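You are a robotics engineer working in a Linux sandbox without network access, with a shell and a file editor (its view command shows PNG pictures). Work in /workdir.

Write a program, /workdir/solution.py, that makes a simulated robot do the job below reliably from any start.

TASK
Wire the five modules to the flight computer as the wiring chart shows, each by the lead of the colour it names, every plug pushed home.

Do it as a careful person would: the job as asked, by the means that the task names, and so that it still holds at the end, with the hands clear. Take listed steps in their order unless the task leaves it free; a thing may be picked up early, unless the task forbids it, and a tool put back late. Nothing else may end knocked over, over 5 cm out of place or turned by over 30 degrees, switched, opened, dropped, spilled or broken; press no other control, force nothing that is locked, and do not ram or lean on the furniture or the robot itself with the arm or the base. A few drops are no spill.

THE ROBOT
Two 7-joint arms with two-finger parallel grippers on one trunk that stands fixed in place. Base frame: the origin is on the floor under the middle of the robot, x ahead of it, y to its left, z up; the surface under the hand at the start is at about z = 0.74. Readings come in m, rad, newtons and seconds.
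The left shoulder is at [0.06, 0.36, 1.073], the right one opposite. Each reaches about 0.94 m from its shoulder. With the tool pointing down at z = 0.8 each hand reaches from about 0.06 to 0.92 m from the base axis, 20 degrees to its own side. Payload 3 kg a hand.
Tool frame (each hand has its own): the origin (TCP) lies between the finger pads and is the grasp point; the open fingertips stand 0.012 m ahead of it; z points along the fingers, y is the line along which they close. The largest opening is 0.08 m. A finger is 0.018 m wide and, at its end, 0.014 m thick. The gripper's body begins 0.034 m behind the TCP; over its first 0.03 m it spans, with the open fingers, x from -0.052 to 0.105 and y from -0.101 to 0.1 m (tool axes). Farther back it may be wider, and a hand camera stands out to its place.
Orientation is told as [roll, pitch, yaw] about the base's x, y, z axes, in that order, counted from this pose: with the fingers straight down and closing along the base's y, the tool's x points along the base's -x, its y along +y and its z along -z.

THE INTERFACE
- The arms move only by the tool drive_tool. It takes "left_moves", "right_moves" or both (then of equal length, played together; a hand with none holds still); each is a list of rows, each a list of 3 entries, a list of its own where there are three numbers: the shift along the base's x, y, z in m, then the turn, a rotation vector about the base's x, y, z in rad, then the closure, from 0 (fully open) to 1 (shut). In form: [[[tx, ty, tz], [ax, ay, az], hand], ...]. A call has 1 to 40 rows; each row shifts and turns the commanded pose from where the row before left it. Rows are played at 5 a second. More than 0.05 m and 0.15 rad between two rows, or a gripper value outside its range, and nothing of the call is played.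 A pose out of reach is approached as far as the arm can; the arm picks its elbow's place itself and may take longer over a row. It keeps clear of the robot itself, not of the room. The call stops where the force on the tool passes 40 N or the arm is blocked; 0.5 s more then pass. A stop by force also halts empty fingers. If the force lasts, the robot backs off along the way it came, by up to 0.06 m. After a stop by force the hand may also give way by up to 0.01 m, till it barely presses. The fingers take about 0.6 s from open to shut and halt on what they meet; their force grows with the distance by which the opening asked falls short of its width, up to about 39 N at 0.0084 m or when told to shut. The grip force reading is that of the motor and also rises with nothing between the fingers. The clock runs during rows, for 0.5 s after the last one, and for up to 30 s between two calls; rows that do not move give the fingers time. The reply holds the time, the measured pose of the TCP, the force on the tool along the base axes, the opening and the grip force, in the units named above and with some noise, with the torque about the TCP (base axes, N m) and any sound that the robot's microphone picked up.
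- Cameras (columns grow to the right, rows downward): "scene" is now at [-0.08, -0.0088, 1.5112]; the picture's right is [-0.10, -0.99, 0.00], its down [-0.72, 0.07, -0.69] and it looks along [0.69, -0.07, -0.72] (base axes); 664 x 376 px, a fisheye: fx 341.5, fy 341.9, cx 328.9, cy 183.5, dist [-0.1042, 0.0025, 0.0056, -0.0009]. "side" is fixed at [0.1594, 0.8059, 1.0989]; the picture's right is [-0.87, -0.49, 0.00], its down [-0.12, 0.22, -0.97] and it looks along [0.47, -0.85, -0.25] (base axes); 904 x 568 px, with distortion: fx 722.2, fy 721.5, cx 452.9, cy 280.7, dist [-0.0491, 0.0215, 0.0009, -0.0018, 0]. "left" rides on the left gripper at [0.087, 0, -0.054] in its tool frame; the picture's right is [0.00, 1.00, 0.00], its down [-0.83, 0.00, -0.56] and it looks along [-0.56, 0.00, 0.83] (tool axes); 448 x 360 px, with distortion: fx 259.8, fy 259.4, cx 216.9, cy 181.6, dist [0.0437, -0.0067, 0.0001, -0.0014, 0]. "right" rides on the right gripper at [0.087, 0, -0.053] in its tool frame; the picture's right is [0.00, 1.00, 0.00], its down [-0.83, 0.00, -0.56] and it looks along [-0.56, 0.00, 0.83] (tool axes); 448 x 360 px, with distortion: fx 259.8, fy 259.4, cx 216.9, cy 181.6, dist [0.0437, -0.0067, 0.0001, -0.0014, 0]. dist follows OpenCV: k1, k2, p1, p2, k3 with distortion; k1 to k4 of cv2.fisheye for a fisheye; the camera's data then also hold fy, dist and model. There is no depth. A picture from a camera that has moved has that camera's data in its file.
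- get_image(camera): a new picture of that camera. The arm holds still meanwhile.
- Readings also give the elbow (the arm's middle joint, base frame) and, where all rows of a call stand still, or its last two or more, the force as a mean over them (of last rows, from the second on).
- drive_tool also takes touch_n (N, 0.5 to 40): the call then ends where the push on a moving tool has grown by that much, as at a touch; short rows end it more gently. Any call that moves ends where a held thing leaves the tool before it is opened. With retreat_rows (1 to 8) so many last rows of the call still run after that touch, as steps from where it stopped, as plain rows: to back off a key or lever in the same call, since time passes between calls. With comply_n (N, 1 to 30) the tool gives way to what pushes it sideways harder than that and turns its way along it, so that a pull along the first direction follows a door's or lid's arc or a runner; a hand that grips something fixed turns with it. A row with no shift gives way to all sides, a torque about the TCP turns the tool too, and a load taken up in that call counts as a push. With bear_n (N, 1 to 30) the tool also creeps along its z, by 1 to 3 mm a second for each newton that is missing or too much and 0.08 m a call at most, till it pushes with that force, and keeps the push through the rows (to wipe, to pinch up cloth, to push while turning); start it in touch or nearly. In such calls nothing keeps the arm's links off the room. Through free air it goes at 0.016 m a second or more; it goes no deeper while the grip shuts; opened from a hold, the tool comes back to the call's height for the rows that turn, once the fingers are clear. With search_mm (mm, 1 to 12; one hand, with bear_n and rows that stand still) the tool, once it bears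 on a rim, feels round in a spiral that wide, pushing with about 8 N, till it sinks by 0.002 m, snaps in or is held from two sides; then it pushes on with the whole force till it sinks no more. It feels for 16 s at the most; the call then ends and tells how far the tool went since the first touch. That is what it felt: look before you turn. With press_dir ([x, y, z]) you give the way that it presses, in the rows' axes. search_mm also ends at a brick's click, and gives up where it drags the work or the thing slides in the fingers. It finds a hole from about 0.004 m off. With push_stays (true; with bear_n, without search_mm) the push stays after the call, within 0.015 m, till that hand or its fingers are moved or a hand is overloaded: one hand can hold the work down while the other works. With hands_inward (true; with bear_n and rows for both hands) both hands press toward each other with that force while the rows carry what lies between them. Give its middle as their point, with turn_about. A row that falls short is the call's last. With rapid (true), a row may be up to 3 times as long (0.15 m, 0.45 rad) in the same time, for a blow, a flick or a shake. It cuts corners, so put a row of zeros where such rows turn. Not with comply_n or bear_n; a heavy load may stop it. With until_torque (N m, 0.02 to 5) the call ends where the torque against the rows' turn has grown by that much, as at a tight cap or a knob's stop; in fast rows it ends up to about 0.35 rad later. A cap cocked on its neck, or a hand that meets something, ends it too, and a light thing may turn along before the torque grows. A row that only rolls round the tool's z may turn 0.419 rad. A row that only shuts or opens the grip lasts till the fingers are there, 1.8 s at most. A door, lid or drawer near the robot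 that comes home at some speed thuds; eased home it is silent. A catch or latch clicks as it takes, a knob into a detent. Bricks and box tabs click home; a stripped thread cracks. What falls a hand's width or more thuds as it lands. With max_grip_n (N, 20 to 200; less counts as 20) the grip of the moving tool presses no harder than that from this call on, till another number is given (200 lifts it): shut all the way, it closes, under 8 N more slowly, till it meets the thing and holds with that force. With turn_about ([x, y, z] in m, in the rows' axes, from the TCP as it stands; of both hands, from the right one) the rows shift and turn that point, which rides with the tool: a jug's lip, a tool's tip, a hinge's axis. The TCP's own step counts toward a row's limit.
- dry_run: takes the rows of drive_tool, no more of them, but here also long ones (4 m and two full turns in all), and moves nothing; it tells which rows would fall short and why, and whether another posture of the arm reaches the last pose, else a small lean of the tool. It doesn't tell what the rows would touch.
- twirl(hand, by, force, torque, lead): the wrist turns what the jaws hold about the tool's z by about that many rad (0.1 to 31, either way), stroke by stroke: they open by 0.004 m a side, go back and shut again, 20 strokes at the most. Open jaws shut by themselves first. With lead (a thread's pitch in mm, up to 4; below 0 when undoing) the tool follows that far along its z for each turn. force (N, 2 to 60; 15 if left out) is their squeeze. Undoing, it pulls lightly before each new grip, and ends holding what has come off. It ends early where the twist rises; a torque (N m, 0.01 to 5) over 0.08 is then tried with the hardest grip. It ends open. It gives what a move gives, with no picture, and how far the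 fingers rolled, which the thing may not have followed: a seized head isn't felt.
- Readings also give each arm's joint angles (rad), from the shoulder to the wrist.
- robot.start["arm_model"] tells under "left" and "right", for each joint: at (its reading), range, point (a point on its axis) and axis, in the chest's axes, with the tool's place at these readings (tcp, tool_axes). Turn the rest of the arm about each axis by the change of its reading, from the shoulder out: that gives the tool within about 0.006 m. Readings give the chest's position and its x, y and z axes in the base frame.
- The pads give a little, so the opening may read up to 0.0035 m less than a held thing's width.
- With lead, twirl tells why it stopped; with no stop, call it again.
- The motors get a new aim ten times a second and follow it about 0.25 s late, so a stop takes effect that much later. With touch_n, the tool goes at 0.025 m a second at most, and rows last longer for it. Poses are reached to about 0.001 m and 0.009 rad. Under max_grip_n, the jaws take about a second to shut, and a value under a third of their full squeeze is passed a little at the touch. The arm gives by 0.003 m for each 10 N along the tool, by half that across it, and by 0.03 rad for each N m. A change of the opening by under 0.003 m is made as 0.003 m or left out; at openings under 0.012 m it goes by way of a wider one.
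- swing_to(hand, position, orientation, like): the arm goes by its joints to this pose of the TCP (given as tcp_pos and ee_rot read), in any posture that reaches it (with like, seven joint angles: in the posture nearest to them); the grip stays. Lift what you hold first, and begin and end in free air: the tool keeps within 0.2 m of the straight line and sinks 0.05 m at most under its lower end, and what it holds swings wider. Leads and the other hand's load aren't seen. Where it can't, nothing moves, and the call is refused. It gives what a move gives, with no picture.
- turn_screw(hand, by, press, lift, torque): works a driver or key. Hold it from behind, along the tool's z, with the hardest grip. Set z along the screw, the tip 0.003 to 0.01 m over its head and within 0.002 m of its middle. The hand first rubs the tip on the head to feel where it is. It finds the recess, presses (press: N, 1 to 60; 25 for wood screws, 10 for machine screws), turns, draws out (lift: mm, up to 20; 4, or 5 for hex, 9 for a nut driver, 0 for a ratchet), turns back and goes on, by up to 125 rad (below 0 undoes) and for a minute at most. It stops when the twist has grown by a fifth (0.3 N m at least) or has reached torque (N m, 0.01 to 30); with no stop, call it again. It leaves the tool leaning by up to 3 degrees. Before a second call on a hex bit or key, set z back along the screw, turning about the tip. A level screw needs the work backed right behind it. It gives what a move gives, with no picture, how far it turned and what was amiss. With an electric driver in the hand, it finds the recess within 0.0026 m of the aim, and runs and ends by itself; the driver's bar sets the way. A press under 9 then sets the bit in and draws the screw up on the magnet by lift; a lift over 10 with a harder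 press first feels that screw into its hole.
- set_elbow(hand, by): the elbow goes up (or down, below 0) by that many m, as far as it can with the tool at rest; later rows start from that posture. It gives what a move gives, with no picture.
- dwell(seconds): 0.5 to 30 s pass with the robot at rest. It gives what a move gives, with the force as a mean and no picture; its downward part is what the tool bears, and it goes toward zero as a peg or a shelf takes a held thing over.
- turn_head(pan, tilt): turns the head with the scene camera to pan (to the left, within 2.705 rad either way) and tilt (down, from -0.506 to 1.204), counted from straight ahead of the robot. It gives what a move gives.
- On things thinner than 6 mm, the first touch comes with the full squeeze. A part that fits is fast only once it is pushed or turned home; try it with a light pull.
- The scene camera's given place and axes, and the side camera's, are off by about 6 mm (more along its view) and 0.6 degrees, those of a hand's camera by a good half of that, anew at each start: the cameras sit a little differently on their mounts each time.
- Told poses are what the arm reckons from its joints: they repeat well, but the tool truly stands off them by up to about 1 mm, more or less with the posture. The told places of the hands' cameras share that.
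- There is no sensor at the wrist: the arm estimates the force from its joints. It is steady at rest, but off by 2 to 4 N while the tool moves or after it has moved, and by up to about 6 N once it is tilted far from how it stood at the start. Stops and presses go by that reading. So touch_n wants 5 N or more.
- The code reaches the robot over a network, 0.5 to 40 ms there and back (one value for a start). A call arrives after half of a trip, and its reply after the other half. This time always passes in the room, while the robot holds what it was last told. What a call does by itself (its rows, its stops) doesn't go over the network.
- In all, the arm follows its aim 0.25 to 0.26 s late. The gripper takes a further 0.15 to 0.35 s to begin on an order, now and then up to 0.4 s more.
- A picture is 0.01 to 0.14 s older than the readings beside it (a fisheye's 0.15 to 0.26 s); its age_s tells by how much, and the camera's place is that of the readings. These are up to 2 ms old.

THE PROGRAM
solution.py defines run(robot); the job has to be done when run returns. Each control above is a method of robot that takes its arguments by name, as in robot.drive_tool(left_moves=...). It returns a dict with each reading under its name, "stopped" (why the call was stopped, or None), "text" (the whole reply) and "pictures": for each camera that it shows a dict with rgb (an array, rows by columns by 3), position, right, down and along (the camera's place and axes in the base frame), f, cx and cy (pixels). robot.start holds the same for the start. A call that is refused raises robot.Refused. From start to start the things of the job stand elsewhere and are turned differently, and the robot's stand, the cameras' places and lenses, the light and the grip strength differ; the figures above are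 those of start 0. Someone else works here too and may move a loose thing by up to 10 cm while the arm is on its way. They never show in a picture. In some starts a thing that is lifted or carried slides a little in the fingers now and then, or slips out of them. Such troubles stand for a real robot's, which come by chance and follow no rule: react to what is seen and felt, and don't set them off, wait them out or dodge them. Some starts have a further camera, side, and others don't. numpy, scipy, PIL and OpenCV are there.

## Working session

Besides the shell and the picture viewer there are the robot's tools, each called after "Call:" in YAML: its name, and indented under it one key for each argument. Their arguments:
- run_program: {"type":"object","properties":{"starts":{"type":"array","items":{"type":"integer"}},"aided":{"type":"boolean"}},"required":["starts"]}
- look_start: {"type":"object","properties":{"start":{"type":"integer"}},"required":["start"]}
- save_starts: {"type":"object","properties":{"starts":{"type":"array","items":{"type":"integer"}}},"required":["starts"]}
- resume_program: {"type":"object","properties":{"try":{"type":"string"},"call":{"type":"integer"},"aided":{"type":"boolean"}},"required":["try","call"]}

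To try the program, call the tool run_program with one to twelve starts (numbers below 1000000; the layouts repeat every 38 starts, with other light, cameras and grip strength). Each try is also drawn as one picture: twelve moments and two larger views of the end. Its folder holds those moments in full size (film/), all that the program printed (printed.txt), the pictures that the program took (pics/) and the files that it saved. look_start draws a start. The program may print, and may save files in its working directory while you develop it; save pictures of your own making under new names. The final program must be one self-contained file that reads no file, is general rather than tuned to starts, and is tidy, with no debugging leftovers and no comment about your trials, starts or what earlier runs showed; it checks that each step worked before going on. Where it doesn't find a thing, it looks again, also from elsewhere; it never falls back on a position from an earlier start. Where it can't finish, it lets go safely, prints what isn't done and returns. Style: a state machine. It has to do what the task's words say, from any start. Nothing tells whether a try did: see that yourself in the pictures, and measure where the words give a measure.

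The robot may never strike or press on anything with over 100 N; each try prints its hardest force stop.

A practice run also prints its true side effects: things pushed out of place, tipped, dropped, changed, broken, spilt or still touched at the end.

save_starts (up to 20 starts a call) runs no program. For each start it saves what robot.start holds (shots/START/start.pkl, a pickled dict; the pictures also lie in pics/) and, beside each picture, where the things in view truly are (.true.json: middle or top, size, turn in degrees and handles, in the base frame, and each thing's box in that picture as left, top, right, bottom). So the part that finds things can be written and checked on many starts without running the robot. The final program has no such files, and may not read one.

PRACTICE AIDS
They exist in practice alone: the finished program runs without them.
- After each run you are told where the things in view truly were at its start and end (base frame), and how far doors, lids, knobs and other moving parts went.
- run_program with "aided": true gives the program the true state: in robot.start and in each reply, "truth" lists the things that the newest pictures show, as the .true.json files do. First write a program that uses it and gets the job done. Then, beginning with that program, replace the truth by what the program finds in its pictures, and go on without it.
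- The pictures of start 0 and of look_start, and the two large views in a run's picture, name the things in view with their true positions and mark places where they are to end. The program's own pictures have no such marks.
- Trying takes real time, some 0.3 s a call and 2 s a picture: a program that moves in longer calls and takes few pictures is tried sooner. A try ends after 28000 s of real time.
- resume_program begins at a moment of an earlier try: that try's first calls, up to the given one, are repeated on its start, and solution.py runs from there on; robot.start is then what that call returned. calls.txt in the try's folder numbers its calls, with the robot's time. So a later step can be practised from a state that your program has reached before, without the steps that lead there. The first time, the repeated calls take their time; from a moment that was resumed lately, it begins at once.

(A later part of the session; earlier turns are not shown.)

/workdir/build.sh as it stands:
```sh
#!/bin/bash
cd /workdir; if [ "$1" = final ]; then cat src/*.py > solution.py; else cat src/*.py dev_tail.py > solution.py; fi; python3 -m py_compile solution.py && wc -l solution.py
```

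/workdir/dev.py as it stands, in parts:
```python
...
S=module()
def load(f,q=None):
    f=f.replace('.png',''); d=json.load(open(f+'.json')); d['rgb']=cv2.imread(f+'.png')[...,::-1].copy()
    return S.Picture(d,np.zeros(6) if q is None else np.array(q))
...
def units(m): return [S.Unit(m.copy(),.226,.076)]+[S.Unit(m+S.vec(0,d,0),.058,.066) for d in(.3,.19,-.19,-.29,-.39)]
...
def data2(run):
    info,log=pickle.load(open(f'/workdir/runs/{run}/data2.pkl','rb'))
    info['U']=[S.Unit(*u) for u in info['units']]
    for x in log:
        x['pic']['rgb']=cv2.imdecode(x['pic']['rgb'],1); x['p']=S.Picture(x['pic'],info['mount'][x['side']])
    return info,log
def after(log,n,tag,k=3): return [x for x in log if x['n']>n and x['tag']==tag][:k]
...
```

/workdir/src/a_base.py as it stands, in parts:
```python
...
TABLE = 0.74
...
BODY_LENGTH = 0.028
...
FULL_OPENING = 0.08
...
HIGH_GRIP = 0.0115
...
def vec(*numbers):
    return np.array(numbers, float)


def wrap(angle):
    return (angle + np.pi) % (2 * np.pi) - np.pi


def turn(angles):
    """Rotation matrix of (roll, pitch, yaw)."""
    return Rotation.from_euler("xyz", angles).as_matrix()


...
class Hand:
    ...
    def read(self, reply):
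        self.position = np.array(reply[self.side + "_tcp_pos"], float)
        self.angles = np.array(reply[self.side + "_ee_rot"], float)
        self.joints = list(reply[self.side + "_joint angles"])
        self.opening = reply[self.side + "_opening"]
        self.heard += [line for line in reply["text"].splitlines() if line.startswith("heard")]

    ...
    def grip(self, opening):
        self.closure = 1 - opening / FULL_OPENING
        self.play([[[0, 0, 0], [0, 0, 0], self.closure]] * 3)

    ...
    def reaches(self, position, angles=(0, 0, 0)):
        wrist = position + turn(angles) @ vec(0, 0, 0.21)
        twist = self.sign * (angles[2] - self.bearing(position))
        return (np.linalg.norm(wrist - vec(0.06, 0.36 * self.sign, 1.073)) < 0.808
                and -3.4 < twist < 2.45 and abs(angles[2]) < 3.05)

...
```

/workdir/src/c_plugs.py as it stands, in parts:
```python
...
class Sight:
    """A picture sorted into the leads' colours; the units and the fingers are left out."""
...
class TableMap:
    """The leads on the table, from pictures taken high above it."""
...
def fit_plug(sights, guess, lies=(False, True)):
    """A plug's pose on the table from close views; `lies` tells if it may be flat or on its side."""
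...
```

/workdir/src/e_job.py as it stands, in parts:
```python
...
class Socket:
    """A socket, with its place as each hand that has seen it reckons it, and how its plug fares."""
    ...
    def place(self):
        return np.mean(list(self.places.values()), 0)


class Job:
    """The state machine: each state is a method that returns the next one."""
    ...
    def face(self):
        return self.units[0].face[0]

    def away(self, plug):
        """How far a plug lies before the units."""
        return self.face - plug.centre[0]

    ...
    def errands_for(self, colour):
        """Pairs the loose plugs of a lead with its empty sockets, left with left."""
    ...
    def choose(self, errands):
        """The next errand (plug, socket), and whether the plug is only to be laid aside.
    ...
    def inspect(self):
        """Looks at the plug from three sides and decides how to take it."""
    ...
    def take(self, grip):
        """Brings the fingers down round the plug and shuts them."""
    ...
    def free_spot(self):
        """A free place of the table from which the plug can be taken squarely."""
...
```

```bash
cd /workdir && cat > sub.py <<'E'
def sub(f,a,b):
    f={'a':'src/a_base.py','b':'src/b_survey.py','c':'src/c_plugs.py','d':'src/d_grip.py','e':'src/e_job.py'}.get(f,f)
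    s=open(f).read(); assert s.count(a)==1,(f,s.count(a),a); open(f,'w').write(s.replace(a,b))
E
python3 - <<'E'
from sub import sub
sub('d','@functools.cache','@functools.lru_cache(maxsize=None)')
sub('d','''    tilt: float = 0.0  # the hand's pitch against the plug
''','''    tilt: float = 0.0  # the hand's pitch against the plug
    depth: float = HIGH_GRIP
''')
sub('d','along, tilt, square, cost=cost)','along, tilt, depth, square, cost=cost)')
sub('d','''        doubt = vec(0, 0, 0.003 * (abs(grip.offset[2]) < 0.01 and not grip.tilt))
''','''        doubt = vec(0, 0, HIGH_GRIP - grip.depth)
''')
sub('c','''def fit_plug(sights, guess, lies=(False, True)):
    """A plug's pose on the table from close views; `lies` tells if it may be flat or on its side."""
    kind, fits = guess.kind, []
    for on_side in lies:''','''def fit_plug(sights, guess, likely_on_side=False):
    """A plug's pose on the table from close views, lying flat or on its side."""
    kind, fits = guess.kind, []
    for on_side in (False, True):''')
sub('c','plug.score - 0.02 * plug.on_side)','plug.score + (0.08 if likely_on_side else -0.02) * plug.on_side)')
sub('e','fit_plug(sights, plug, (True,) if socket.felt_on_side else (False, True))','fit_plug(sights, plug, socket.felt_on_side)')
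sub('e','''        self.socket.felt_on_side = excess < -0.0014 and -0.0014 < hand.opening - plug.kind.height < 0
        sound = grip.square and grip.snag < 4 and -0.0014 <= excess < 0.001
''','''        self.socket.felt_on_side = grip.square and excess < -0.0014
        sound = grip.square and grip.snag < 4 and -0.0014 <= excess < 0.001
''')
sub('e','''        self.holding = self.parking = False
''','''        self.way_out = None  # the state that gets rid of a held plug
        self.parking = False
''')
sub('e','''        self.take(grip)
        self.holding = True
''','''        self.take(grip)
        self.way_out = self.put_down
''')
sub('e','''        hand.grip(min(hand.opening + 0.007, FULL_OPENING))
        self.holding = False
''','''        self.way_out = None
        hand.grip(min(hand.opening + 0.007, FULL_OPENING))
''')
sub('e','''        heading = np.clip(self.plug.heading, -1.3, 1.3)
''','''        self.way_out = self.set_down
        heading = np.clip(self.plug.heading, -1.3, 1.3)
''')
sub('e','''        hand = self.hand
        self.holding = False
        height =''','''        hand, self.way_out = self.hand, None
        height =''')
sub('e','''        hand = self.hand
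        if self.holding and hand.opening > 0.003:
            self.holding = False
            return self.put_down
''','''        if self.way_out and self.hand.opening > 0.003:
            return self.way_out
''')
sub('e','''        return [hand for hand in self.hands if hand.side in socket.places
                and hand.reaches(socket.places[hand.side] + vec(-0.012, 0, HIGH_GRIP))]
''','''        """The hands that can push a plug into a socket."""
        hands = [hand for hand in self.hands if hand.side in socket.places]
        return ([hand for hand in hands if hand.reaches(socket.place + vec(-0.012, 0, HIGH_GRIP))]
                or [max(hands, key=lambda hand: hand.sign * socket.place[1])])
''')
sub('e','MOST_CHECKS = 8','MOST_CHECKS = 12')
sub('e','gap < 0.002\n','gap < 0.0022\n')
E
cat > dev_tail.py <<'E'


import pickle, builtins, traceback, time
_t0=time.time()
_log=open('log.txt','w')
def print(*a): builtins.print(*a,file=_log,flush=True)
def _add(x): _log.write(x); _log.flush()
def _mm(v): return '('+' '.join(f'{x*1e3:.1f}' for x in v)+')'
def _dg(v): return '('+' '.join(f'{np.degrees(x):.0f}' for x in v)+')'
class Spy:
    def __init__(s,robot): s.r=robot; s.start=robot.start; s.Refused=robot.Refused; s.log=[]; s.tag=''; s.truth=None; s.n=0; s.t=0; s.job=None
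    def __getattr__(s,n): return getattr(s.r,n)
    def swing_to(s,**k): s.n+=1; _add(' ~'); return s.r.swing_to(**k)
    def drive_tool(s,**k):
        o=s.r.drive_tool(**k); s.n+=1; s.t=o['time_s']; j=s.job
        h=' '.join(l[7:] for l in o['text'].splitlines() if l.startswith('heard'))
        side='left' if 'left_moves' in k else 'right'; st=(o['stopped'] or '').split('): ')[-1]
        st='T' if 'changed by as much' in st else 'sank' if 'sank' in st else st[:22]
        p=np.array(o[side+'_tcp_pos'])
        if 'bear_n' in k: st='S'+st
        if h or st:
            if s.tag=='push_home': x=_mm(p-(j.socket.places[side]+vec(-BODY_LENGTH/2,0,0.001)-j.grip.offset))
            else: x=f'z{(p[2]-TABLE)*1e3:.1f}'
            _add(f" <{st}{' '+h if h else ''}{x}>")
        return o
    def get_image(s,camera):
        o=s.r.get_image(camera=camera); s.n+=1; s.truth=o.get('truth')
        h=s.job.hands[camera=='right']; d=dict(o['pictures'][camera]); d['rgb']=cv2.imencode('.jpg',d['rgb'],[1,97,cv2.IMWRITE_JPEG_SAMPLING_FACTOR,cv2.IMWRITE_JPEG_SAMPLING_FACTOR_444])[1]
        s.log.append(dict(n=s.n,tag=s.tag,side=camera,pic=d,truth=s.truth,pos=h.position,ang=h.angles,op=h.opening,plug=s.job.plug and dict(colour=s.job.plug.colour,centre=s.job.plug.centre,angles=s.job.plug.angles),offset=s.job.grip and s.job.grip.offset)); return o
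def _true(robot,colour,c):
    T=[t for t in robot.truth or [] if t['name']==colour+' plug']
    return min(T,key=lambda t:np.linalg.norm(t['centre']-c)) if T else None
_fsp=fit_seated_plug
def fit_seated_plug(sight,colour,place):
    g,s=_fsp(sight,colour,place); _add(f' {colour[0]}{g*1e3:.1f}/{s:.2f}'); return g,s
def _wrap(name):
    f=getattr(Job,name)
    def g(j):
        r=j.robot; r.tag=name; n=r.n; nxt=None; r.count[name]=r.count.get(name,0)+1
        if name in 'rake drag tip_over put_down push_again'.split(): _add(' | '+name.upper())
        if name in('check_all',): _add(f'\nc{n} CHECK')
        try: nxt=f(j); return nxt
        except (Trouble,r.Refused) as e: _add(f' !!{str(e)[4:34]}'); raise
        finally:
            h=j.hand; p=j.plug
            if name=='survey' and j.units: _add('survey '+_mm(j.units[0].face))
            if name=='look_over' and nxt==j.inspect: _add(f"\nc{n} {p.colour} {j.socket.name[4].upper()}{' PARK'*j.parking} D{j.away(p)*1e3:.0f} y{(p.centre[1]-j.units[0].face[1])*1e3:.0f}"+(f" sc{p.score:.2f}" if p.score<.62 else ''))
            if name=='inspect':
                _add(f" {h.side[0]}{_dg(p.angles)}"+(f" sc{p.score:.2f}" if p.score<.62 else '')); t=_true(r,p.colour,p.centre)
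                if t:
                    top=(t['foot_top_z'][1]-TABLE-p.kind.height)*1e3; e=p.centre-t['centre']
                    _add((f" top{top:.0f}" if top>1.5 else '')+(' err'+_mm(e) if np.linalg.norm(e)>.0032 else ''))
            if name=='decide' and nxt==j.pick_up:
                g=j.grip; _add(' | g'+'D'*(g.depth<.01)+(f" lean{np.degrees(g.angles[0]):.0f}" if g.angles[0] else '')+(' tilt' if g.tilt else '')+(' back' if abs(wrap(g.angles[2]-p.heading))>1 else '')+(f" al{g.along*1e3:.0f}" if g.along!=-.0015 else '')+(f" snag{g.snag:.0f}" if g.snag>.5 else ''))
            if name=='decide' and nxt==j.drag and j.away(p)>.07: _add(f" snag{j.grip and round(j.grip.snag)}")
            if name=='pick_up' and abs(h.opening-p.kind.width+.0008)>.0005: _add(f" op{(h.opening-p.kind.width)*1e3:.1f}")
            if name=='bring_near' and nxt:
                t=_true(r,p.colour,h.position)
                if t:
                    e=turn(h.angles).T@(t['centre']-h.position)-j.grip.offset
                    if np.linalg.norm(e[1:])>.0013 or abs(t['tilt']-90)>3: _add(f" held{_mm(e)}t{t['tilt']-90}")
    g.__name__=name; setattr(Job,name,g)
for _n in 'survey look_over inspect decide rake drag tip_over pick_up bring_near push_home put_down set_down recover check_all push_again'.split(): _wrap(_n)
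def print(*a):
    if a[0].startswith(('All','Not')): builtins.print(*a); _add('\n'+a[0])
    elif a[0].startswith('reading'): _add(a[0])
def run(robot):
    robot=Spy(robot); robot.count={}; j=robot.job=Job(robot)
    try: j.run()
    except Exception: builtins.print(traceback.format_exc()[-600:])
    finally:
        builtins.print('t',round(robot.t),{k:v for k,v in robot.count.items() if k in 'look_over rake drag tip_over push_home put_down recover check_all'.split()})
        pickle.dump((dict(units=[(u.face,u.width,u.depth) for u in j.units],mount={h.side:h.mount for h in j.hands},sockets=[(s.colour,s.places) for s in j.sockets]),robot.log),open('data2.pkl','wb'))
E
./build.sh; python3 -m pyflakes solution.py 2>/dev/null | head; python3 - <<'E'
from dev import *
import json
for s in range(38):
    for f in glob.glob(f'shots/{s}/pics/*.true.json'):
        d=json.load(open(f)); d=d if isinstance(d,list) else d.get('things',d)
        c=[t for t in d if 'chart' in t['name']]
        if c and c[0]['centre'][0]>.89: print(s,c[0]['centre'],end=' '); break
print()
# offline dry test of choose/inspect logic on recorded pictures
class R:
    Refused=RuntimeError
    start=pickle.load(open('shots/16/start.pkl','rb'))
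for run,ns in (('020_start16',(78,252,493)),('020_start20',(78,296,596)),('020_start15',(139,266))):
    info,log=data2(run); j=S.Job(R); j.units=info['U']
    j.sockets=sorted([S.Socket(n,c,p) for c,ps in info['sockets'].items() for n,p in zip(('its module','the computer'),ps)],key=lambda s:s.place[1])
    for n in ns:
        t=time.time(); xs=after(log,n-1,'look_over'); j.table=S.TableMap([S.Sight(x['p'],j.units) for x in xs],j.units)
        er=[e for c in S.LEADS for e in j.errands_for(c)]; j.loose=[p for p,_ in er if p.score>.5]
        (p,s),park=j.choose(er); print(run,n,'choose',p.colour,s.name,round(j.away(p),3),park,f'{time.time()-t:.1f}s')
        xs=after(log,n,'inspect'); sights=[S.Sight(x['p'],j.units) for x in xs]; g=xs[0]['plug']; t=time.time()
        j.hand=j.hands[xs[0]['side']=='right']; it=iter(xs)
        for h in j.hands: h.look_from=lambda *a: next(it)['p']
        j.use=lambda h:None
        j.plug,j.socket=min(er,key=lambda e:np.linalg.norm(e[0].centre-g['centre'])); j.socket.plug_place=np.zeros(3); j.grip=None
        nxt=j.inspect()(); G=j.grip
        print('   ',j.plug.colour,nxt.__name__,G and (np.round(G.angles,2),G.along,G.depth,G.square,round(G.snag,1)),f'{time.time()-t:.1f}s', np.round(j.free_spot(),3))
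E
```

```text
1364 solution.py
1 [0.913, 0.052, 0.885] 3 [0.905, -0.09, 0.885] 4 [0.899, -0.011, 0.885] 17 [0.904, 0.02, 0.885] 19 [0.959, -0.119, 0.885] 22 [0.901, 0.04, 0.885] 34 [0.905, 0.045, 0.885] 37 [0.909, 0.0, 0.885] 
020_start16 78 choose blue its module 0.042 False 1.6s
    blue rake None 0.5s [ 0.518 -0.293  0.749]
020_start16 252 choose blue its module 0.102 False 1.4s
    blue pick_up (array([ 0.09,  0.  , -1.69]), -0.02, 0.0115, False, np.float64(0.3)) 0.8s [ 0.512 -0.299  0.749]
020_start16 493 choose blue its module 0.099 False 1.4s
    green pick_up (array([ 0.  , -0.3 , -0.04]), -0.0015, 0.0115, False, np.float64(0.0)) 0.4s [0.524 0.229 0.749]
020_start20 78 choose yellow its module 0.049 False 1.5s
    yellow rake None 0.4s [ 0.477 -0.24   0.749]
020_start20 296 choose yellow its module 0.18 False 1.4s
    white pick_up (array([ 0.  ,  0.  , -1.39]), 0.002, 0.0115, True, np.float64(3.1)) 0.4s [0.501 0.216 0.749]
020_start20 596 choose white the computer 0.01 False 1.4s
    red pick_up (array([0.17, 0.  , 1.65]), 0.02, 0.0115, False, np.float64(0.3)) 0.4s [0.513 0.12  0.749]
020_start15 139 choose blue its module 0.098 False 1.4s
    blue tip_over None 0.7s [ 0.617 -0.288  0.749]
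020_start15 266 choose blue its module 0.087 False 1.4s
    white drag (array([ 0.  ,  0.  , -1.46]), 0.002, 0.0115, True, np.float64(23.9)) 0.4s [ 0.611 -0.144  0.749]
```

```bash
cd /workdir && python3 - <<'E'
from sub import sub
sub('d','grip.cost + grip.snag','grip.cost + 1.5 * grip.snag')
E
./build.sh
```

```text
1364 solution.py
```

Call:
run_program:
  starts: [13,15,16,20,26,19,1,4,17,37]
  aided: true

```text
start 13: the program ran to its end; ended at 1417 s after 748 calls; force stops 0; side effects: none; picture: runs/025_start13/film.png
truly, at the start (base frame, m): white lead middle [0.576, 0.119, 0.743]; white plug middle [0.583, 0.36, 0.746], turned -1.0 degrees; white plug middle [0.553, -0.12, 0.746], turned 169.0 degrees; green lead middle [0.396, -0.089, 0.743]; green plug middle [0.405, 0.151, 0.746], turned -2.0 degrees; green plug middle [0.387, -0.33, 0.746], turned 178.0 degrees; yellow lead middle [0.516, -0.038, 0.747]; yellow plug middle [0.53, 0.202, 0.748], turned -74.0 degrees; yellow plug middle [0.473, -0.274, 0.748], turned 34.0 degrees; blue lead middle [0.575, -0.198, 0.743]; blue plug middle [0.585, 0.044, 0.747], turned -1.0 degrees; blue plug middle [0.565, -0.44, 0.747], turned 178.0 degrees; red lead middle [0.468, -0.149, 0.743]; red plug middle [0.418, 0.086, 0.746], turned 12.0 degrees; red plug middle [0.518, -0.384, 0.746], turned -170.0 degrees; wiring chart middle [0.799, -0.067, 0.885], turned -89.0 degrees
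truly, at the end (base frame, m): white lead middle [0.523, 0.129, 0.755]; white plug middle [0.62, 0.285, 0.774], turned -90.0 degrees; white plug middle [0.62, 0.029, 0.774], turned -89.0 degrees; green lead middle [0.523, 0.02, 0.762]; green plug middle [0.62, 0.175, 0.774], turned -89.0 degrees; green plug middle [0.62, -0.059, 0.775], turned -89.0 degrees; yellow lead middle [0.515, -0.062, 0.755]; yellow plug middle [0.62, 0.073, 0.774], turned -89.0 degrees; yellow plug middle [0.62, -0.205, 0.775], turned -90.0 degrees; blue lead middle [0.536, -0.126, 0.761]; blue plug middle [0.622, -0.015, 0.774], turned -90.0 degrees; blue plug middle [0.623, -0.304, 0.774], turned -90.0 degrees; red lead middle [0.521, -0.239, 0.755]; red plug middle [0.621, -0.103, 0.774], turned -90.0 degrees; red plug middle [0.62, -0.404, 0.774], turned -92.0 degrees
All five modules are wired.
t 1417 {'look_over': 33, 'push_home': 10, 'put_down': 7, 'tip_over': 14, 'drag': 1, 'check_all': 1}

start 15: the program ran to its end; ended at 996 s after 523 calls; force stops 0; side effects: none; picture: runs/025_start15/film.png
truly, at the start (base frame, m): white lead middle [0.731, 0.08, 0.744]; white plug middle [0.787, 0.315, 0.746], turned -14.0 degrees; white plug middle [0.66, -0.148, 0.747], turned 156.0 degrees; green lead middle [0.535, -0.028, 0.743]; green plug middle [0.533, 0.213, 0.746], turned 1.0 degrees; green plug middle [0.538, -0.268, 0.746], turned -179.0 degrees; yellow lead middle [0.626, -0.088, 0.743]; yellow plug middle [0.596, 0.15, 0.746], turned 7.0 degrees; yellow plug middle [0.657, -0.327, 0.746], turned -173.0 degrees; blue lead middle [0.676, -0.092, 0.744]; blue plug middle [0.637, 0.147, 0.747], turned 6.0 degrees; blue plug middle [0.741, -0.325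, 0.747], turned -160.0 degrees; red lead middle [0.693, -0.174, 0.743]; red plug middle [0.698, 0.066, 0.746], turned -2.0 degrees; red plug middle [0.685, -0.414, 0.746], turned -179.0 degrees
truly, at the end (base frame, m): white lead middle [0.66, 0.112, 0.754]; white plug middle [0.77, 0.236, 0.774], turned -91.0 degrees; white plug middle [0.77, -0.02, 0.775], turned -90.0 degrees; green lead middle [0.656, 0.007, 0.756]; green plug middle [0.77, 0.125, 0.774], turned -90.0 degrees; green plug middle [0.771, -0.108, 0.774], turned -90.0 degrees; yellow lead middle [0.663, -0.113, 0.756]; yellow plug middle [0.77, 0.023, 0.774], turned -90.0 degrees; yellow plug middle [0.77, -0.254, 0.774], turned -92.0 degrees; blue lead middle [0.665, -0.209, 0.755]; blue plug middle [0.772, -0.065, 0.774], turned -90.0 degrees; blue plug middle [0.773, -0.354, 0.774], turned -90.0 degrees; red lead middle [0.674, -0.285, 0.755]; red plug middle [0.771, -0.152, 0.774], turned -91.0 degrees; red plug middle [0.77, -0.454, 0.775], turned -91.0 degrees
All five modules are wired.
t 996 {'look_over': 19, 'rake': 1, 'put_down': 7, 'push_home': 10, 'check_all': 1}

start 16: the program ran to its end; ended at 956 s after 514 calls; force stops 1, the hardest at 40 N; side effects: none; picture: runs/025_start16/film.png
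truly, at the start (base frame, m): white lead middle [0.626, 0.012, 0.743]; white plug middle [0.607, 0.252, 0.746], turned 6.0 degrees; white plug middle [0.643, -0.228, 0.75], turned -174.0 degrees; green lead middle [0.554, -0.024, 0.743]; green plug middle [0.525, 0.213, 0.746], turned 4.0 degrees; green plug middle [0.579, -0.261, 0.746], turned -175.0 degrees; yellow lead middle [0.553, -0.109, 0.744]; yellow plug middle [0.616, 0.117, 0.75], turned -32.0 degrees; yellow plug middle [0.551, -0.348, 0.746], turned 179.0 degrees; blue lead middle [0.649, -0.123, 0.743]; blue plug middle [0.655, 0.119, 0.747], turned -2.0 degrees; blue plug middle [0.642, -0.366, 0.747], turned 178.0 degrees; red lead middle [0.466, -0.075, 0.743]; red plug middle [0.479, 0.165, 0.746], turned -3.0 degrees; red plug middle [0.453, -0.316, 0.746], turned 177.0 degrees; wiring chart middle [0.851, -0.06, 0.885], turned -90.0 degrees
truly, at the end (base frame, m): white lead middle [0.586, 0.113, 0.756]; white plug middle [0.67, 0.285, 0.773], turned -90.0 degrees; white plug middle [0.67, 0.029, 0.774], turned -88.0 degrees; green lead middle [0.562, 0.048, 0.755]; green plug middle [0.67, 0.175, 0.775], turned -90.0 degrees; green plug middle [0.671, -0.059, 0.774], turned -90.0 degrees; yellow lead middle [0.564, -0.067, 0.755]; yellow plug middle [0.67, 0.073, 0.774], turned -89.0 degrees; yellow plug middle [0.671, -0.205, 0.774], turned -90.0 degrees; blue lead middle [0.575, -0.141, 0.754]; blue plug middle [0.673, -0.015, 0.774], turned -90.0 degrees; blue plug middle [0.673, -0.304, 0.774], turned -90.0 degrees; red lead middle [0.569, -0.25, 0.755]; red plug middle [0.671, -0.103, 0.774], turned -90.0 degrees; red plug middle [0.67, -0.405, 0.773], turned -90.0 degrees
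All five modules are wired.
t 956 {'look_over': 18, 'rake': 2, 'put_down': 5, 'push_home': 10, 'check_all': 1}

start 20: the program ran to its end; ended at 1634 s after 904 calls; force stops 1, the hardest at 46 N; side effects: none; picture: runs/025_start20/film.png
truly, at the start (base frame, m): white lead middle [0.547, 0.258, 0.743]; white plug middle [0.536, 0.496, 0.746], turned 7.0 degrees; white plug middle [0.593, 0.026, 0.746], turned -167.0 degrees; green lead middle [0.438, 0.183, 0.743]; green plug middle [0.473, 0.42, 0.746], turned -8.0 degrees; green plug middle [0.404, -0.053, 0.746], turned 178.0 degrees; yellow lead middle [0.541, 0.027, 0.743]; yellow plug middle [0.489, 0.254, 0.746], turned 0.0 degrees; yellow plug middle [0.586, -0.199, 0.746], turned 168.0 degrees; blue lead middle [0.564, 0.035, 0.745]; blue plug middle [0.623, 0.268, 0.747], turned -9.0 degrees; blue plug middle [0.514, -0.199, 0.747], turned 176.0 degrees; red lead middle [0.426, -0.071, 0.744]; red plug middle [0.406, 0.166, 0.746], turned 0.0 degrees; red plug middle [0.436, -0.311, 0.746], turned -176.0 degrees; wiring chart middle [0.803, 0.022, 0.885], turned -89.0 degrees
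truly, at the end (base frame, m): white lead middle [0.534, 0.237, 0.755]; white plug middle [0.62, 0.385, 0.774], turned -90.0 degrees; white plug middle [0.62, 0.129, 0.775], turned -90.0 degrees; green lead middle [0.539, 0.13, 0.763]; green plug middle [0.62, 0.041, 0.775], turned -91.0 degrees; green plug middle [0.62, 0.275, 0.775], turned -89.0 degrees; yellow lead middle [0.514, 0.033, 0.753]; yellow plug middle [0.62, 0.173, 0.774], turned -90.0 degrees; yellow plug middle [0.621, -0.105, 0.774], turned -90.0 degrees; blue lead middle [0.532, -0.034, 0.755]; blue plug middle [0.622, 0.085, 0.774], turned -90.0 degrees; blue plug middle [0.623, -0.205, 0.774], turned -90.0 degrees; red lead middle [0.518, -0.154, 0.754]; red plug middle [0.621, -0.003, 0.774], turned -90.0 degrees; red plug middle [0.621, -0.305, 0.774], turned -90.0 degrees
All five modules are wired.
t 1634 {'look_over': 37, 'rake': 4, 'drag': 4, 'recover': 6, 'put_down': 9, 'push_home': 13, 'check_all': 6}

start 26: the program ran to its end; ended at 1468 s after 772 calls; force stops 2, the hardest at 40 N; side effects: none; picture: runs/025_start26/film.png
truly, at the start (base frame, m): white lead middle [0.642, 0.143, 0.744]; white plug middle [0.624, 0.383, 0.746], turned 5.0 degrees; white plug middle [0.668, -0.096, 0.747], turned -172.0 degrees; green lead middle [0.444, 0.099, 0.743]; green plug middle [0.443, 0.34, 0.746], turned 1.0 degrees; green plug middle [0.434, -0.142, 0.748], turned 175.0 degrees; yellow lead middle [0.522, 0.059, 0.743]; yellow plug middle [0.485, 0.297, 0.746], turned 9.0 degrees; yellow plug middle [0.559, -0.178, 0.746], turned -171.0 degrees; blue lead middle [0.656, -0.107, 0.743]; blue plug middle [0.657, 0.132, 0.747], turned 6.0 degrees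; blue plug middle [0.655, -0.348, 0.747], turned 179.0 degrees; red lead middle [0.46, -0.043, 0.743]; red plug middle [0.49, 0.196, 0.746], turned -7.0 degrees; red plug middle [0.43, -0.282, 0.746], turned 173.0 degrees; wiring chart middle [0.851, 0.041, 0.885], turned -91.0 degrees
truly, at the end (base frame, m): white lead middle [0.559, 0.255, 0.754]; white plug middle [0.67, 0.385, 0.774], turned -90.0 degrees; white plug middle [0.67, 0.129, 0.774], turned -90.0 degrees; green lead middle [0.556, 0.16, 0.757]; green plug middle [0.67, 0.275, 0.774], turned -90.0 degrees; green plug middle [0.67, 0.042, 0.774], turned -90.0 degrees; yellow lead middle [0.564, 0.038, 0.753]; yellow plug middle [0.67, 0.173, 0.774], turned -90.0 degrees; yellow plug middle [0.67, -0.105, 0.774], turned -91.0 degrees; blue lead middle [0.568, -0.065, 0.754]; blue plug middle [0.672, 0.085, 0.774], turned -90.0 degrees; blue plug middle [0.671, -0.205, 0.774], turned -90.0 degrees; red lead middle [0.589, -0.169, 0.755]; red plug middle [0.671, -0.003, 0.774], turned -89.0 degrees; red plug middle [0.671, -0.305, 0.774], turned 114.0 degrees
All five modules are wired.
t 1467 {'look_over': 31, 'rake': 4, 'drag': 7, 'recover': 2, 'put_down': 9, 'push_home': 12, 'check_all': 2}

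start 19: the program ran to its end; ended at 1088 s after 588 calls; force stops 0; side effects: none; picture: runs/025_start19/film.png
truly, at the start (base frame, m): white lead middle [0.744, 0.05, 0.743]; white plug middle [0.753, 0.29, 0.746], turned -2.0 degrees; white plug middle [0.736, -0.19, 0.746], turned 179.0 degrees; green lead middle [0.612, 0.002, 0.743]; green plug middle [0.595, 0.241, 0.746], turned 1.0 degrees; green plug middle [0.64, -0.237, 0.746], turned -172.0 degrees; yellow lead middle [0.684, -0.09, 0.743]; yellow plug middle [0.721, 0.148, 0.746], turned -9.0 degrees; yellow plug middle [0.646, -0.327, 0.746], turned 171.0 degrees; blue lead middle [0.706, -0.255, 0.743]; blue plug middle [0.755, -0.018, 0.748], turned -14.0 degrees; blue plug middle [0.663, -0.494, 0.747], turned 169.0 degrees; red lead middle [0.594, -0.238, 0.743]; red plug middle [0.575, -0.003, 0.746], turned -9.0 degrees; red plug middle [0.626, -0.476, 0.746], turned -174.0 degrees; wiring chart middle [0.959, -0.119, 0.885], turned -89.0 degrees
truly, at the end (base frame, m): white lead middle [0.673, 0.085, 0.755]; white plug middle [0.77, 0.235, 0.774], turned -90.0 degrees; white plug middle [0.77, -0.021, 0.774], turned -90.0 degrees; green lead middle [0.667, 0.038, 0.756]; green plug middle [0.77, 0.125, 0.774], turned -91.0 degrees; green plug middle [0.77, -0.108, 0.774], turned -91.0 degrees; yellow lead middle [0.666, -0.12, 0.752]; yellow plug middle [0.77, 0.023, 0.774], turned -90.0 degrees; yellow plug middle [0.771, -0.255, 0.774], turned -90.0 degrees; blue lead middle [0.686, -0.179, 0.756]; blue plug middle [0.772, -0.064, 0.774], turned -90.0 degrees; blue plug middle [0.773, -0.355, 0.774], turned -90.0 degrees; red lead middle [0.669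, -0.301, 0.756]; red plug middle [0.771, -0.153, 0.774], turned -90.0 degrees; red plug middle [0.771, -0.455, 0.774], turned -90.0 degrees
All five modules are wired.
t 1088 {'look_over': 22, 'put_down': 11, 'push_home': 10, 'check_all': 1}

start 1: the program ran to its end; ended at 1917 s after 1007 calls; force stops 2, the hardest at 40 N; side effects: none; picture: runs/025_start1/film.png
truly, at the start (base frame, m): white lead middle [0.688, 0.12, 0.743]; white plug middle [0.678, 0.36, 0.746], turned 2.0 degrees; white plug middle [0.698, -0.12, 0.746], turned -178.0 degrees; green lead middle [0.499, 0.092, 0.743]; green plug middle [0.512, 0.332, 0.746], turned -3.0 degrees; green plug middle [0.485, -0.148, 0.746], turned 177.0 degrees; yellow lead middle [0.615, 0.025, 0.744]; yellow plug middle [0.644, 0.263, 0.746], turned -8.0 degrees; yellow plug middle [0.579, -0.212, 0.746], turned 172.0 degrees; blue lead middle [0.668, -0.118, 0.743]; blue plug middle [0.671, 0.125, 0.747], turned -1.0 degrees; blue plug middle [0.666, -0.36, 0.747], turned 179.0 degrees; red lead middle [0.583, -0.01, 0.743]; red plug middle [0.54, 0.225, 0.746], turned 8.0 degrees; red plug middle [0.625, -0.243, 0.746], turned 178.0 degrees; wiring chart middle [0.913, 0.052, 0.885], turned -90.0 degrees
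truly, at the end (base frame, m): white lead middle [0.644, 0.201, 0.752]; white plug middle [0.719, 0.384, 0.774], turned 95.0 degrees; white plug middle [0.592, 0.122, 0.752], turned -177.0 degrees; green lead middle [0.606, 0.152, 0.754]; green plug middle [0.72, 0.275, 0.774], turned -90.0 degrees; green plug middle [0.72, 0.042, 0.774], turned -90.0 degrees; yellow lead middle [0.656, 0.005, 0.757]; yellow plug middle [0.72, 0.173, 0.774], turned -88.0 degrees; yellow plug middle [0.72, -0.104, 0.774], turned 90.0 degrees; blue lead middle [0.638, -0.043, 0.754]; blue plug middle [0.722, 0.085, 0.774], turned -90.0 degrees; blue plug middle [0.723, -0.204, 0.774], turned -90.0 degrees; red lead middle [0.631, -0.157, 0.755]; red plug middle [0.721, -0.003, 0.774], turned 119.0 degrees; red plug middle [0.72, -0.304, 0.774], turned -91.0 degrees
Not done: the white lead is not plugged into the computer
t 1915 {'look_over': 47, 'rake': 2, 'put_down': 15, 'push_home': 10, 'check_all': 1, 'drag': 1, 'tip_over': 17, 'recover': 4}

start 4: the program ran to its end; ended at 1176 s after 649 calls; force stops 0; side effects: none; picture: runs/025_start4/film.png
truly, at the start (base frame, m): white lead middle [0.653, 0.193, 0.743]; white plug middle [0.687, 0.432, 0.746], turned -8.0 degrees; white plug middle [0.618, -0.044, 0.746], turned 172.0 degrees; green lead middle [0.521, 0.183, 0.743]; green plug middle [0.55, 0.422, 0.746], turned -8.0 degrees; green plug middle [0.487, -0.055, 0.746], turned 173.0 degrees; yellow lead middle [0.578, -0.005, 0.743]; yellow plug middle [0.54, 0.232, 0.746], turned 9.0 degrees; yellow plug middle [0.615, -0.243, 0.746], turned -171.0 degrees; blue lead middle [0.657, -0.119, 0.743]; blue plug middle [0.686, 0.122, 0.747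], turned -7.0 degrees; blue plug middle [0.628, -0.36, 0.747], turned 173.0 degrees; red lead middle [0.51, -0.092, 0.744]; red plug middle [0.464, 0.142, 0.746], turned 25.0 degrees; red plug middle [0.515, -0.332, 0.746], turned 180.0 degrees; wiring chart middle [0.899, -0.011, 0.885], turned -90.0 degrees
truly, at the end (base frame, m): white lead middle [0.632, 0.199, 0.755]; white plug middle [0.72, 0.335, 0.774], turned -90.0 degrees; white plug middle [0.72, 0.079, 0.774], turned -90.0 degrees; green lead middle [0.633, 0.126, 0.759]; green plug middle [0.72, 0.225, 0.774], turned -90.0 degrees; green plug middle [0.72, -0.009, 0.774], turned -89.0 degrees; yellow lead middle [0.612, -0.004, 0.754]; yellow plug middle [0.72, 0.123, 0.774], turned -90.0 degrees; yellow plug middle [0.72, -0.154, 0.774], turned -93.0 degrees; blue lead middle [0.645, -0.077, 0.751]; blue plug middle [0.722, 0.036, 0.774], turned -91.0 degrees; blue plug middle [0.723, -0.254, 0.774], turned -91.0 degrees; red lead middle [0.619, -0.202, 0.756]; red plug middle [0.721, -0.053, 0.774], turned -90.0 degrees; red plug middle [0.721, -0.355, 0.774], turned -90.0 degrees
All five modules are wired.
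t 1175 {'look_over': 24, 'push_home': 11, 'put_down': 11, 'drag': 2, 'recover': 1, 'check_all': 1}

start 17: the program ran to its end; ended at 2055 s after 1095 calls; force stops 0; side effects: none; picture: runs/025_start17/film.png
truly, at the start (base frame, m): white lead middle [0.658, 0.201, 0.743]; white plug middle [0.629, 0.44, 0.746], turned 8.0 degrees; white plug middle [0.674, -0.039, 0.746], turned -179.0 degrees; green lead middle [0.509, 0.213, 0.743]; green plug middle [0.5, 0.453, 0.746], turned 2.0 degrees; green plug middle [0.518, -0.028, 0.746], turned -178.0 degrees; yellow lead middle [0.653, 0.112, 0.745]; yellow plug middle [0.691, 0.342, 0.746], turned 7.0 degrees; yellow plug middle [0.567, -0.11, 0.746], turned 163.0 degrees; blue lead middle [0.701, -0.103, 0.743]; blue plug middle [0.69, 0.14, 0.747], turned 2.0 degrees; blue plug middle [0.711, -0.345, 0.747], turned -177.0 degrees; red lead middle [0.602, 0.028, 0.743]; red plug middle [0.583, 0.268, 0.746], turned 2.0 degrees; red plug middle [0.604, -0.211, 0.746], turned 172.0 degrees; wiring chart middle [0.904, 0.02, 0.885], turned -88.0 degrees
truly, at the end (base frame, m): white lead middle [0.593, 0.244, 0.749]; white plug middle [0.72, 0.385, 0.774], turned -90.0 degrees; white plug middle [0.604, 0.097, 0.753], turned -25.0 degrees; green lead middle [0.606, 0.153, 0.755]; green plug middle [0.72, 0.275, 0.774], turned -90.0 degrees; green plug middle [0.72, 0.041, 0.774], turned -90.0 degrees; yellow lead middle [0.612, 0.037, 0.755]; yellow plug middle [0.717, 0.173, 0.773], turned -90.0 degrees; yellow plug middle [0.72, -0.105, 0.774], turned -90.0 degrees; blue lead middle [0.618, -0.069, 0.753]; blue plug middle [0.722, 0.085, 0.774], turned -90.0 degrees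; blue plug middle [0.722, -0.205, 0.774], turned -90.0 degrees; red lead middle [0.62, -0.151, 0.755]; red plug middle [0.721, -0.003, 0.774], turned -91.0 degrees; red plug middle [0.721, -0.305, 0.774], turned -90.0 degrees
Not done: the white lead is not plugged into the computer
t 2055 {'look_over': 49, 'put_down': 21, 'push_home': 13, 'recover': 3, 'drag': 4, 'check_all': 3, 'tip_over': 6}

start 37: the program ran to its end; ended at 1014 s after 530 calls; force stops 0; side effects: none; picture: runs/025_start37/film.png
truly, at the start (base frame, m): white lead middle [0.638, 0.246, 0.743]; white plug middle [0.647, 0.487, 0.746], turned -2.0 degrees; white plug middle [0.629, 0.006, 0.746], turned 178.0 degrees; green lead middle [0.564, 0.124, 0.743]; green plug middle [0.567, 0.364, 0.746], turned 0.0 degrees; green plug middle [0.557, -0.117, 0.746], turned 178.0 degrees; yellow lead middle [0.61, 0.043, 0.744]; yellow plug middle [0.702, 0.261, 0.746], turned -34.0 degrees; yellow plug middle [0.581, -0.193, 0.746], turned 179.0 degrees; blue lead middle [0.677, -0.005, 0.744]; blue plug middle [0.717, 0.233, 0.747], turned -12.0 degrees; blue plug middle [0.646, -0.244, 0.747], turned 177.0 degrees; red lead middle [0.657, -0.171, 0.743]; red plug middle [0.701, 0.063, 0.747], turned -12.0 degrees; red plug middle [0.606, -0.404, 0.746], turned 172.0 degrees; wiring chart middle [0.909, 0.0, 0.885], turned -91.0 degrees
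truly, at the end (base frame, m): white lead middle [0.609, 0.261, 0.755]; white plug middle [0.72, 0.385, 0.774], turned -90.0 degrees; white plug middle [0.72, 0.13, 0.775], turned -93.0 degrees; green lead middle [0.605, 0.158, 0.757]; green plug middle [0.72, 0.275, 0.774], turned -89.0 degrees; green plug middle [0.72, 0.041, 0.774], turned -90.0 degrees; yellow lead middle [0.613, 0.036, 0.757]; yellow plug middle [0.72, 0.173, 0.774], turned -90.0 degrees; yellow plug middle [0.72, -0.104, 0.775], turned -90.0 degrees; blue lead middle [0.624, -0.053, 0.755]; blue plug middle [0.722, 0.086, 0.774], turned -93.0 degrees; blue plug middle [0.722, -0.205, 0.774], turned -90.0 degrees; red lead middle [0.619, -0.151, 0.756]; red plug middle [0.721, -0.003, 0.774], turned -90.0 degrees; red plug middle [0.721, -0.305, 0.775], turned -90.0 degrees
All five modules are wired.
t 1014 {'look_over': 18, 'put_down': 6, 'push_home': 11, 'drag': 1, 'recover': 1, 'check_all': 1}
```

```bash
cd /workdir; ls runs | tail -12; wc -l src/*.py; wc runs/025_start*/log.txt
```

```text
023_start13
024_start13
025_start1
025_start13
025_start15
025_start16
025_start17
025_start19
025_start20
025_start26
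025_start37
025_start4
  237 src/a_base.py
  191 src/b_survey.py
  299 src/c_plugs.py
   83 src/d_grip.py
  481 src/e_job.py
 1291 total
   47   734  3598 runs/025_start1/log.txt
   34   488  2427 runs/025_start13/log.txt
   20   323  1648 runs/025_start15/log.txt
   19   332  1658 runs/025_start16/log.txt
   49   812  4160 runs/025_start17/log.txt
   23   380  1913 runs/025_start19/log.txt
   39   655  3531 runs/025_start20/log.txt
   32   552  2747 runs/025_start26/log.txt
   19   363  1823 runs/025_start37/log.txt
   25   438  2166 runs/025_start4/log.txt
  307  5077 25671 total
```

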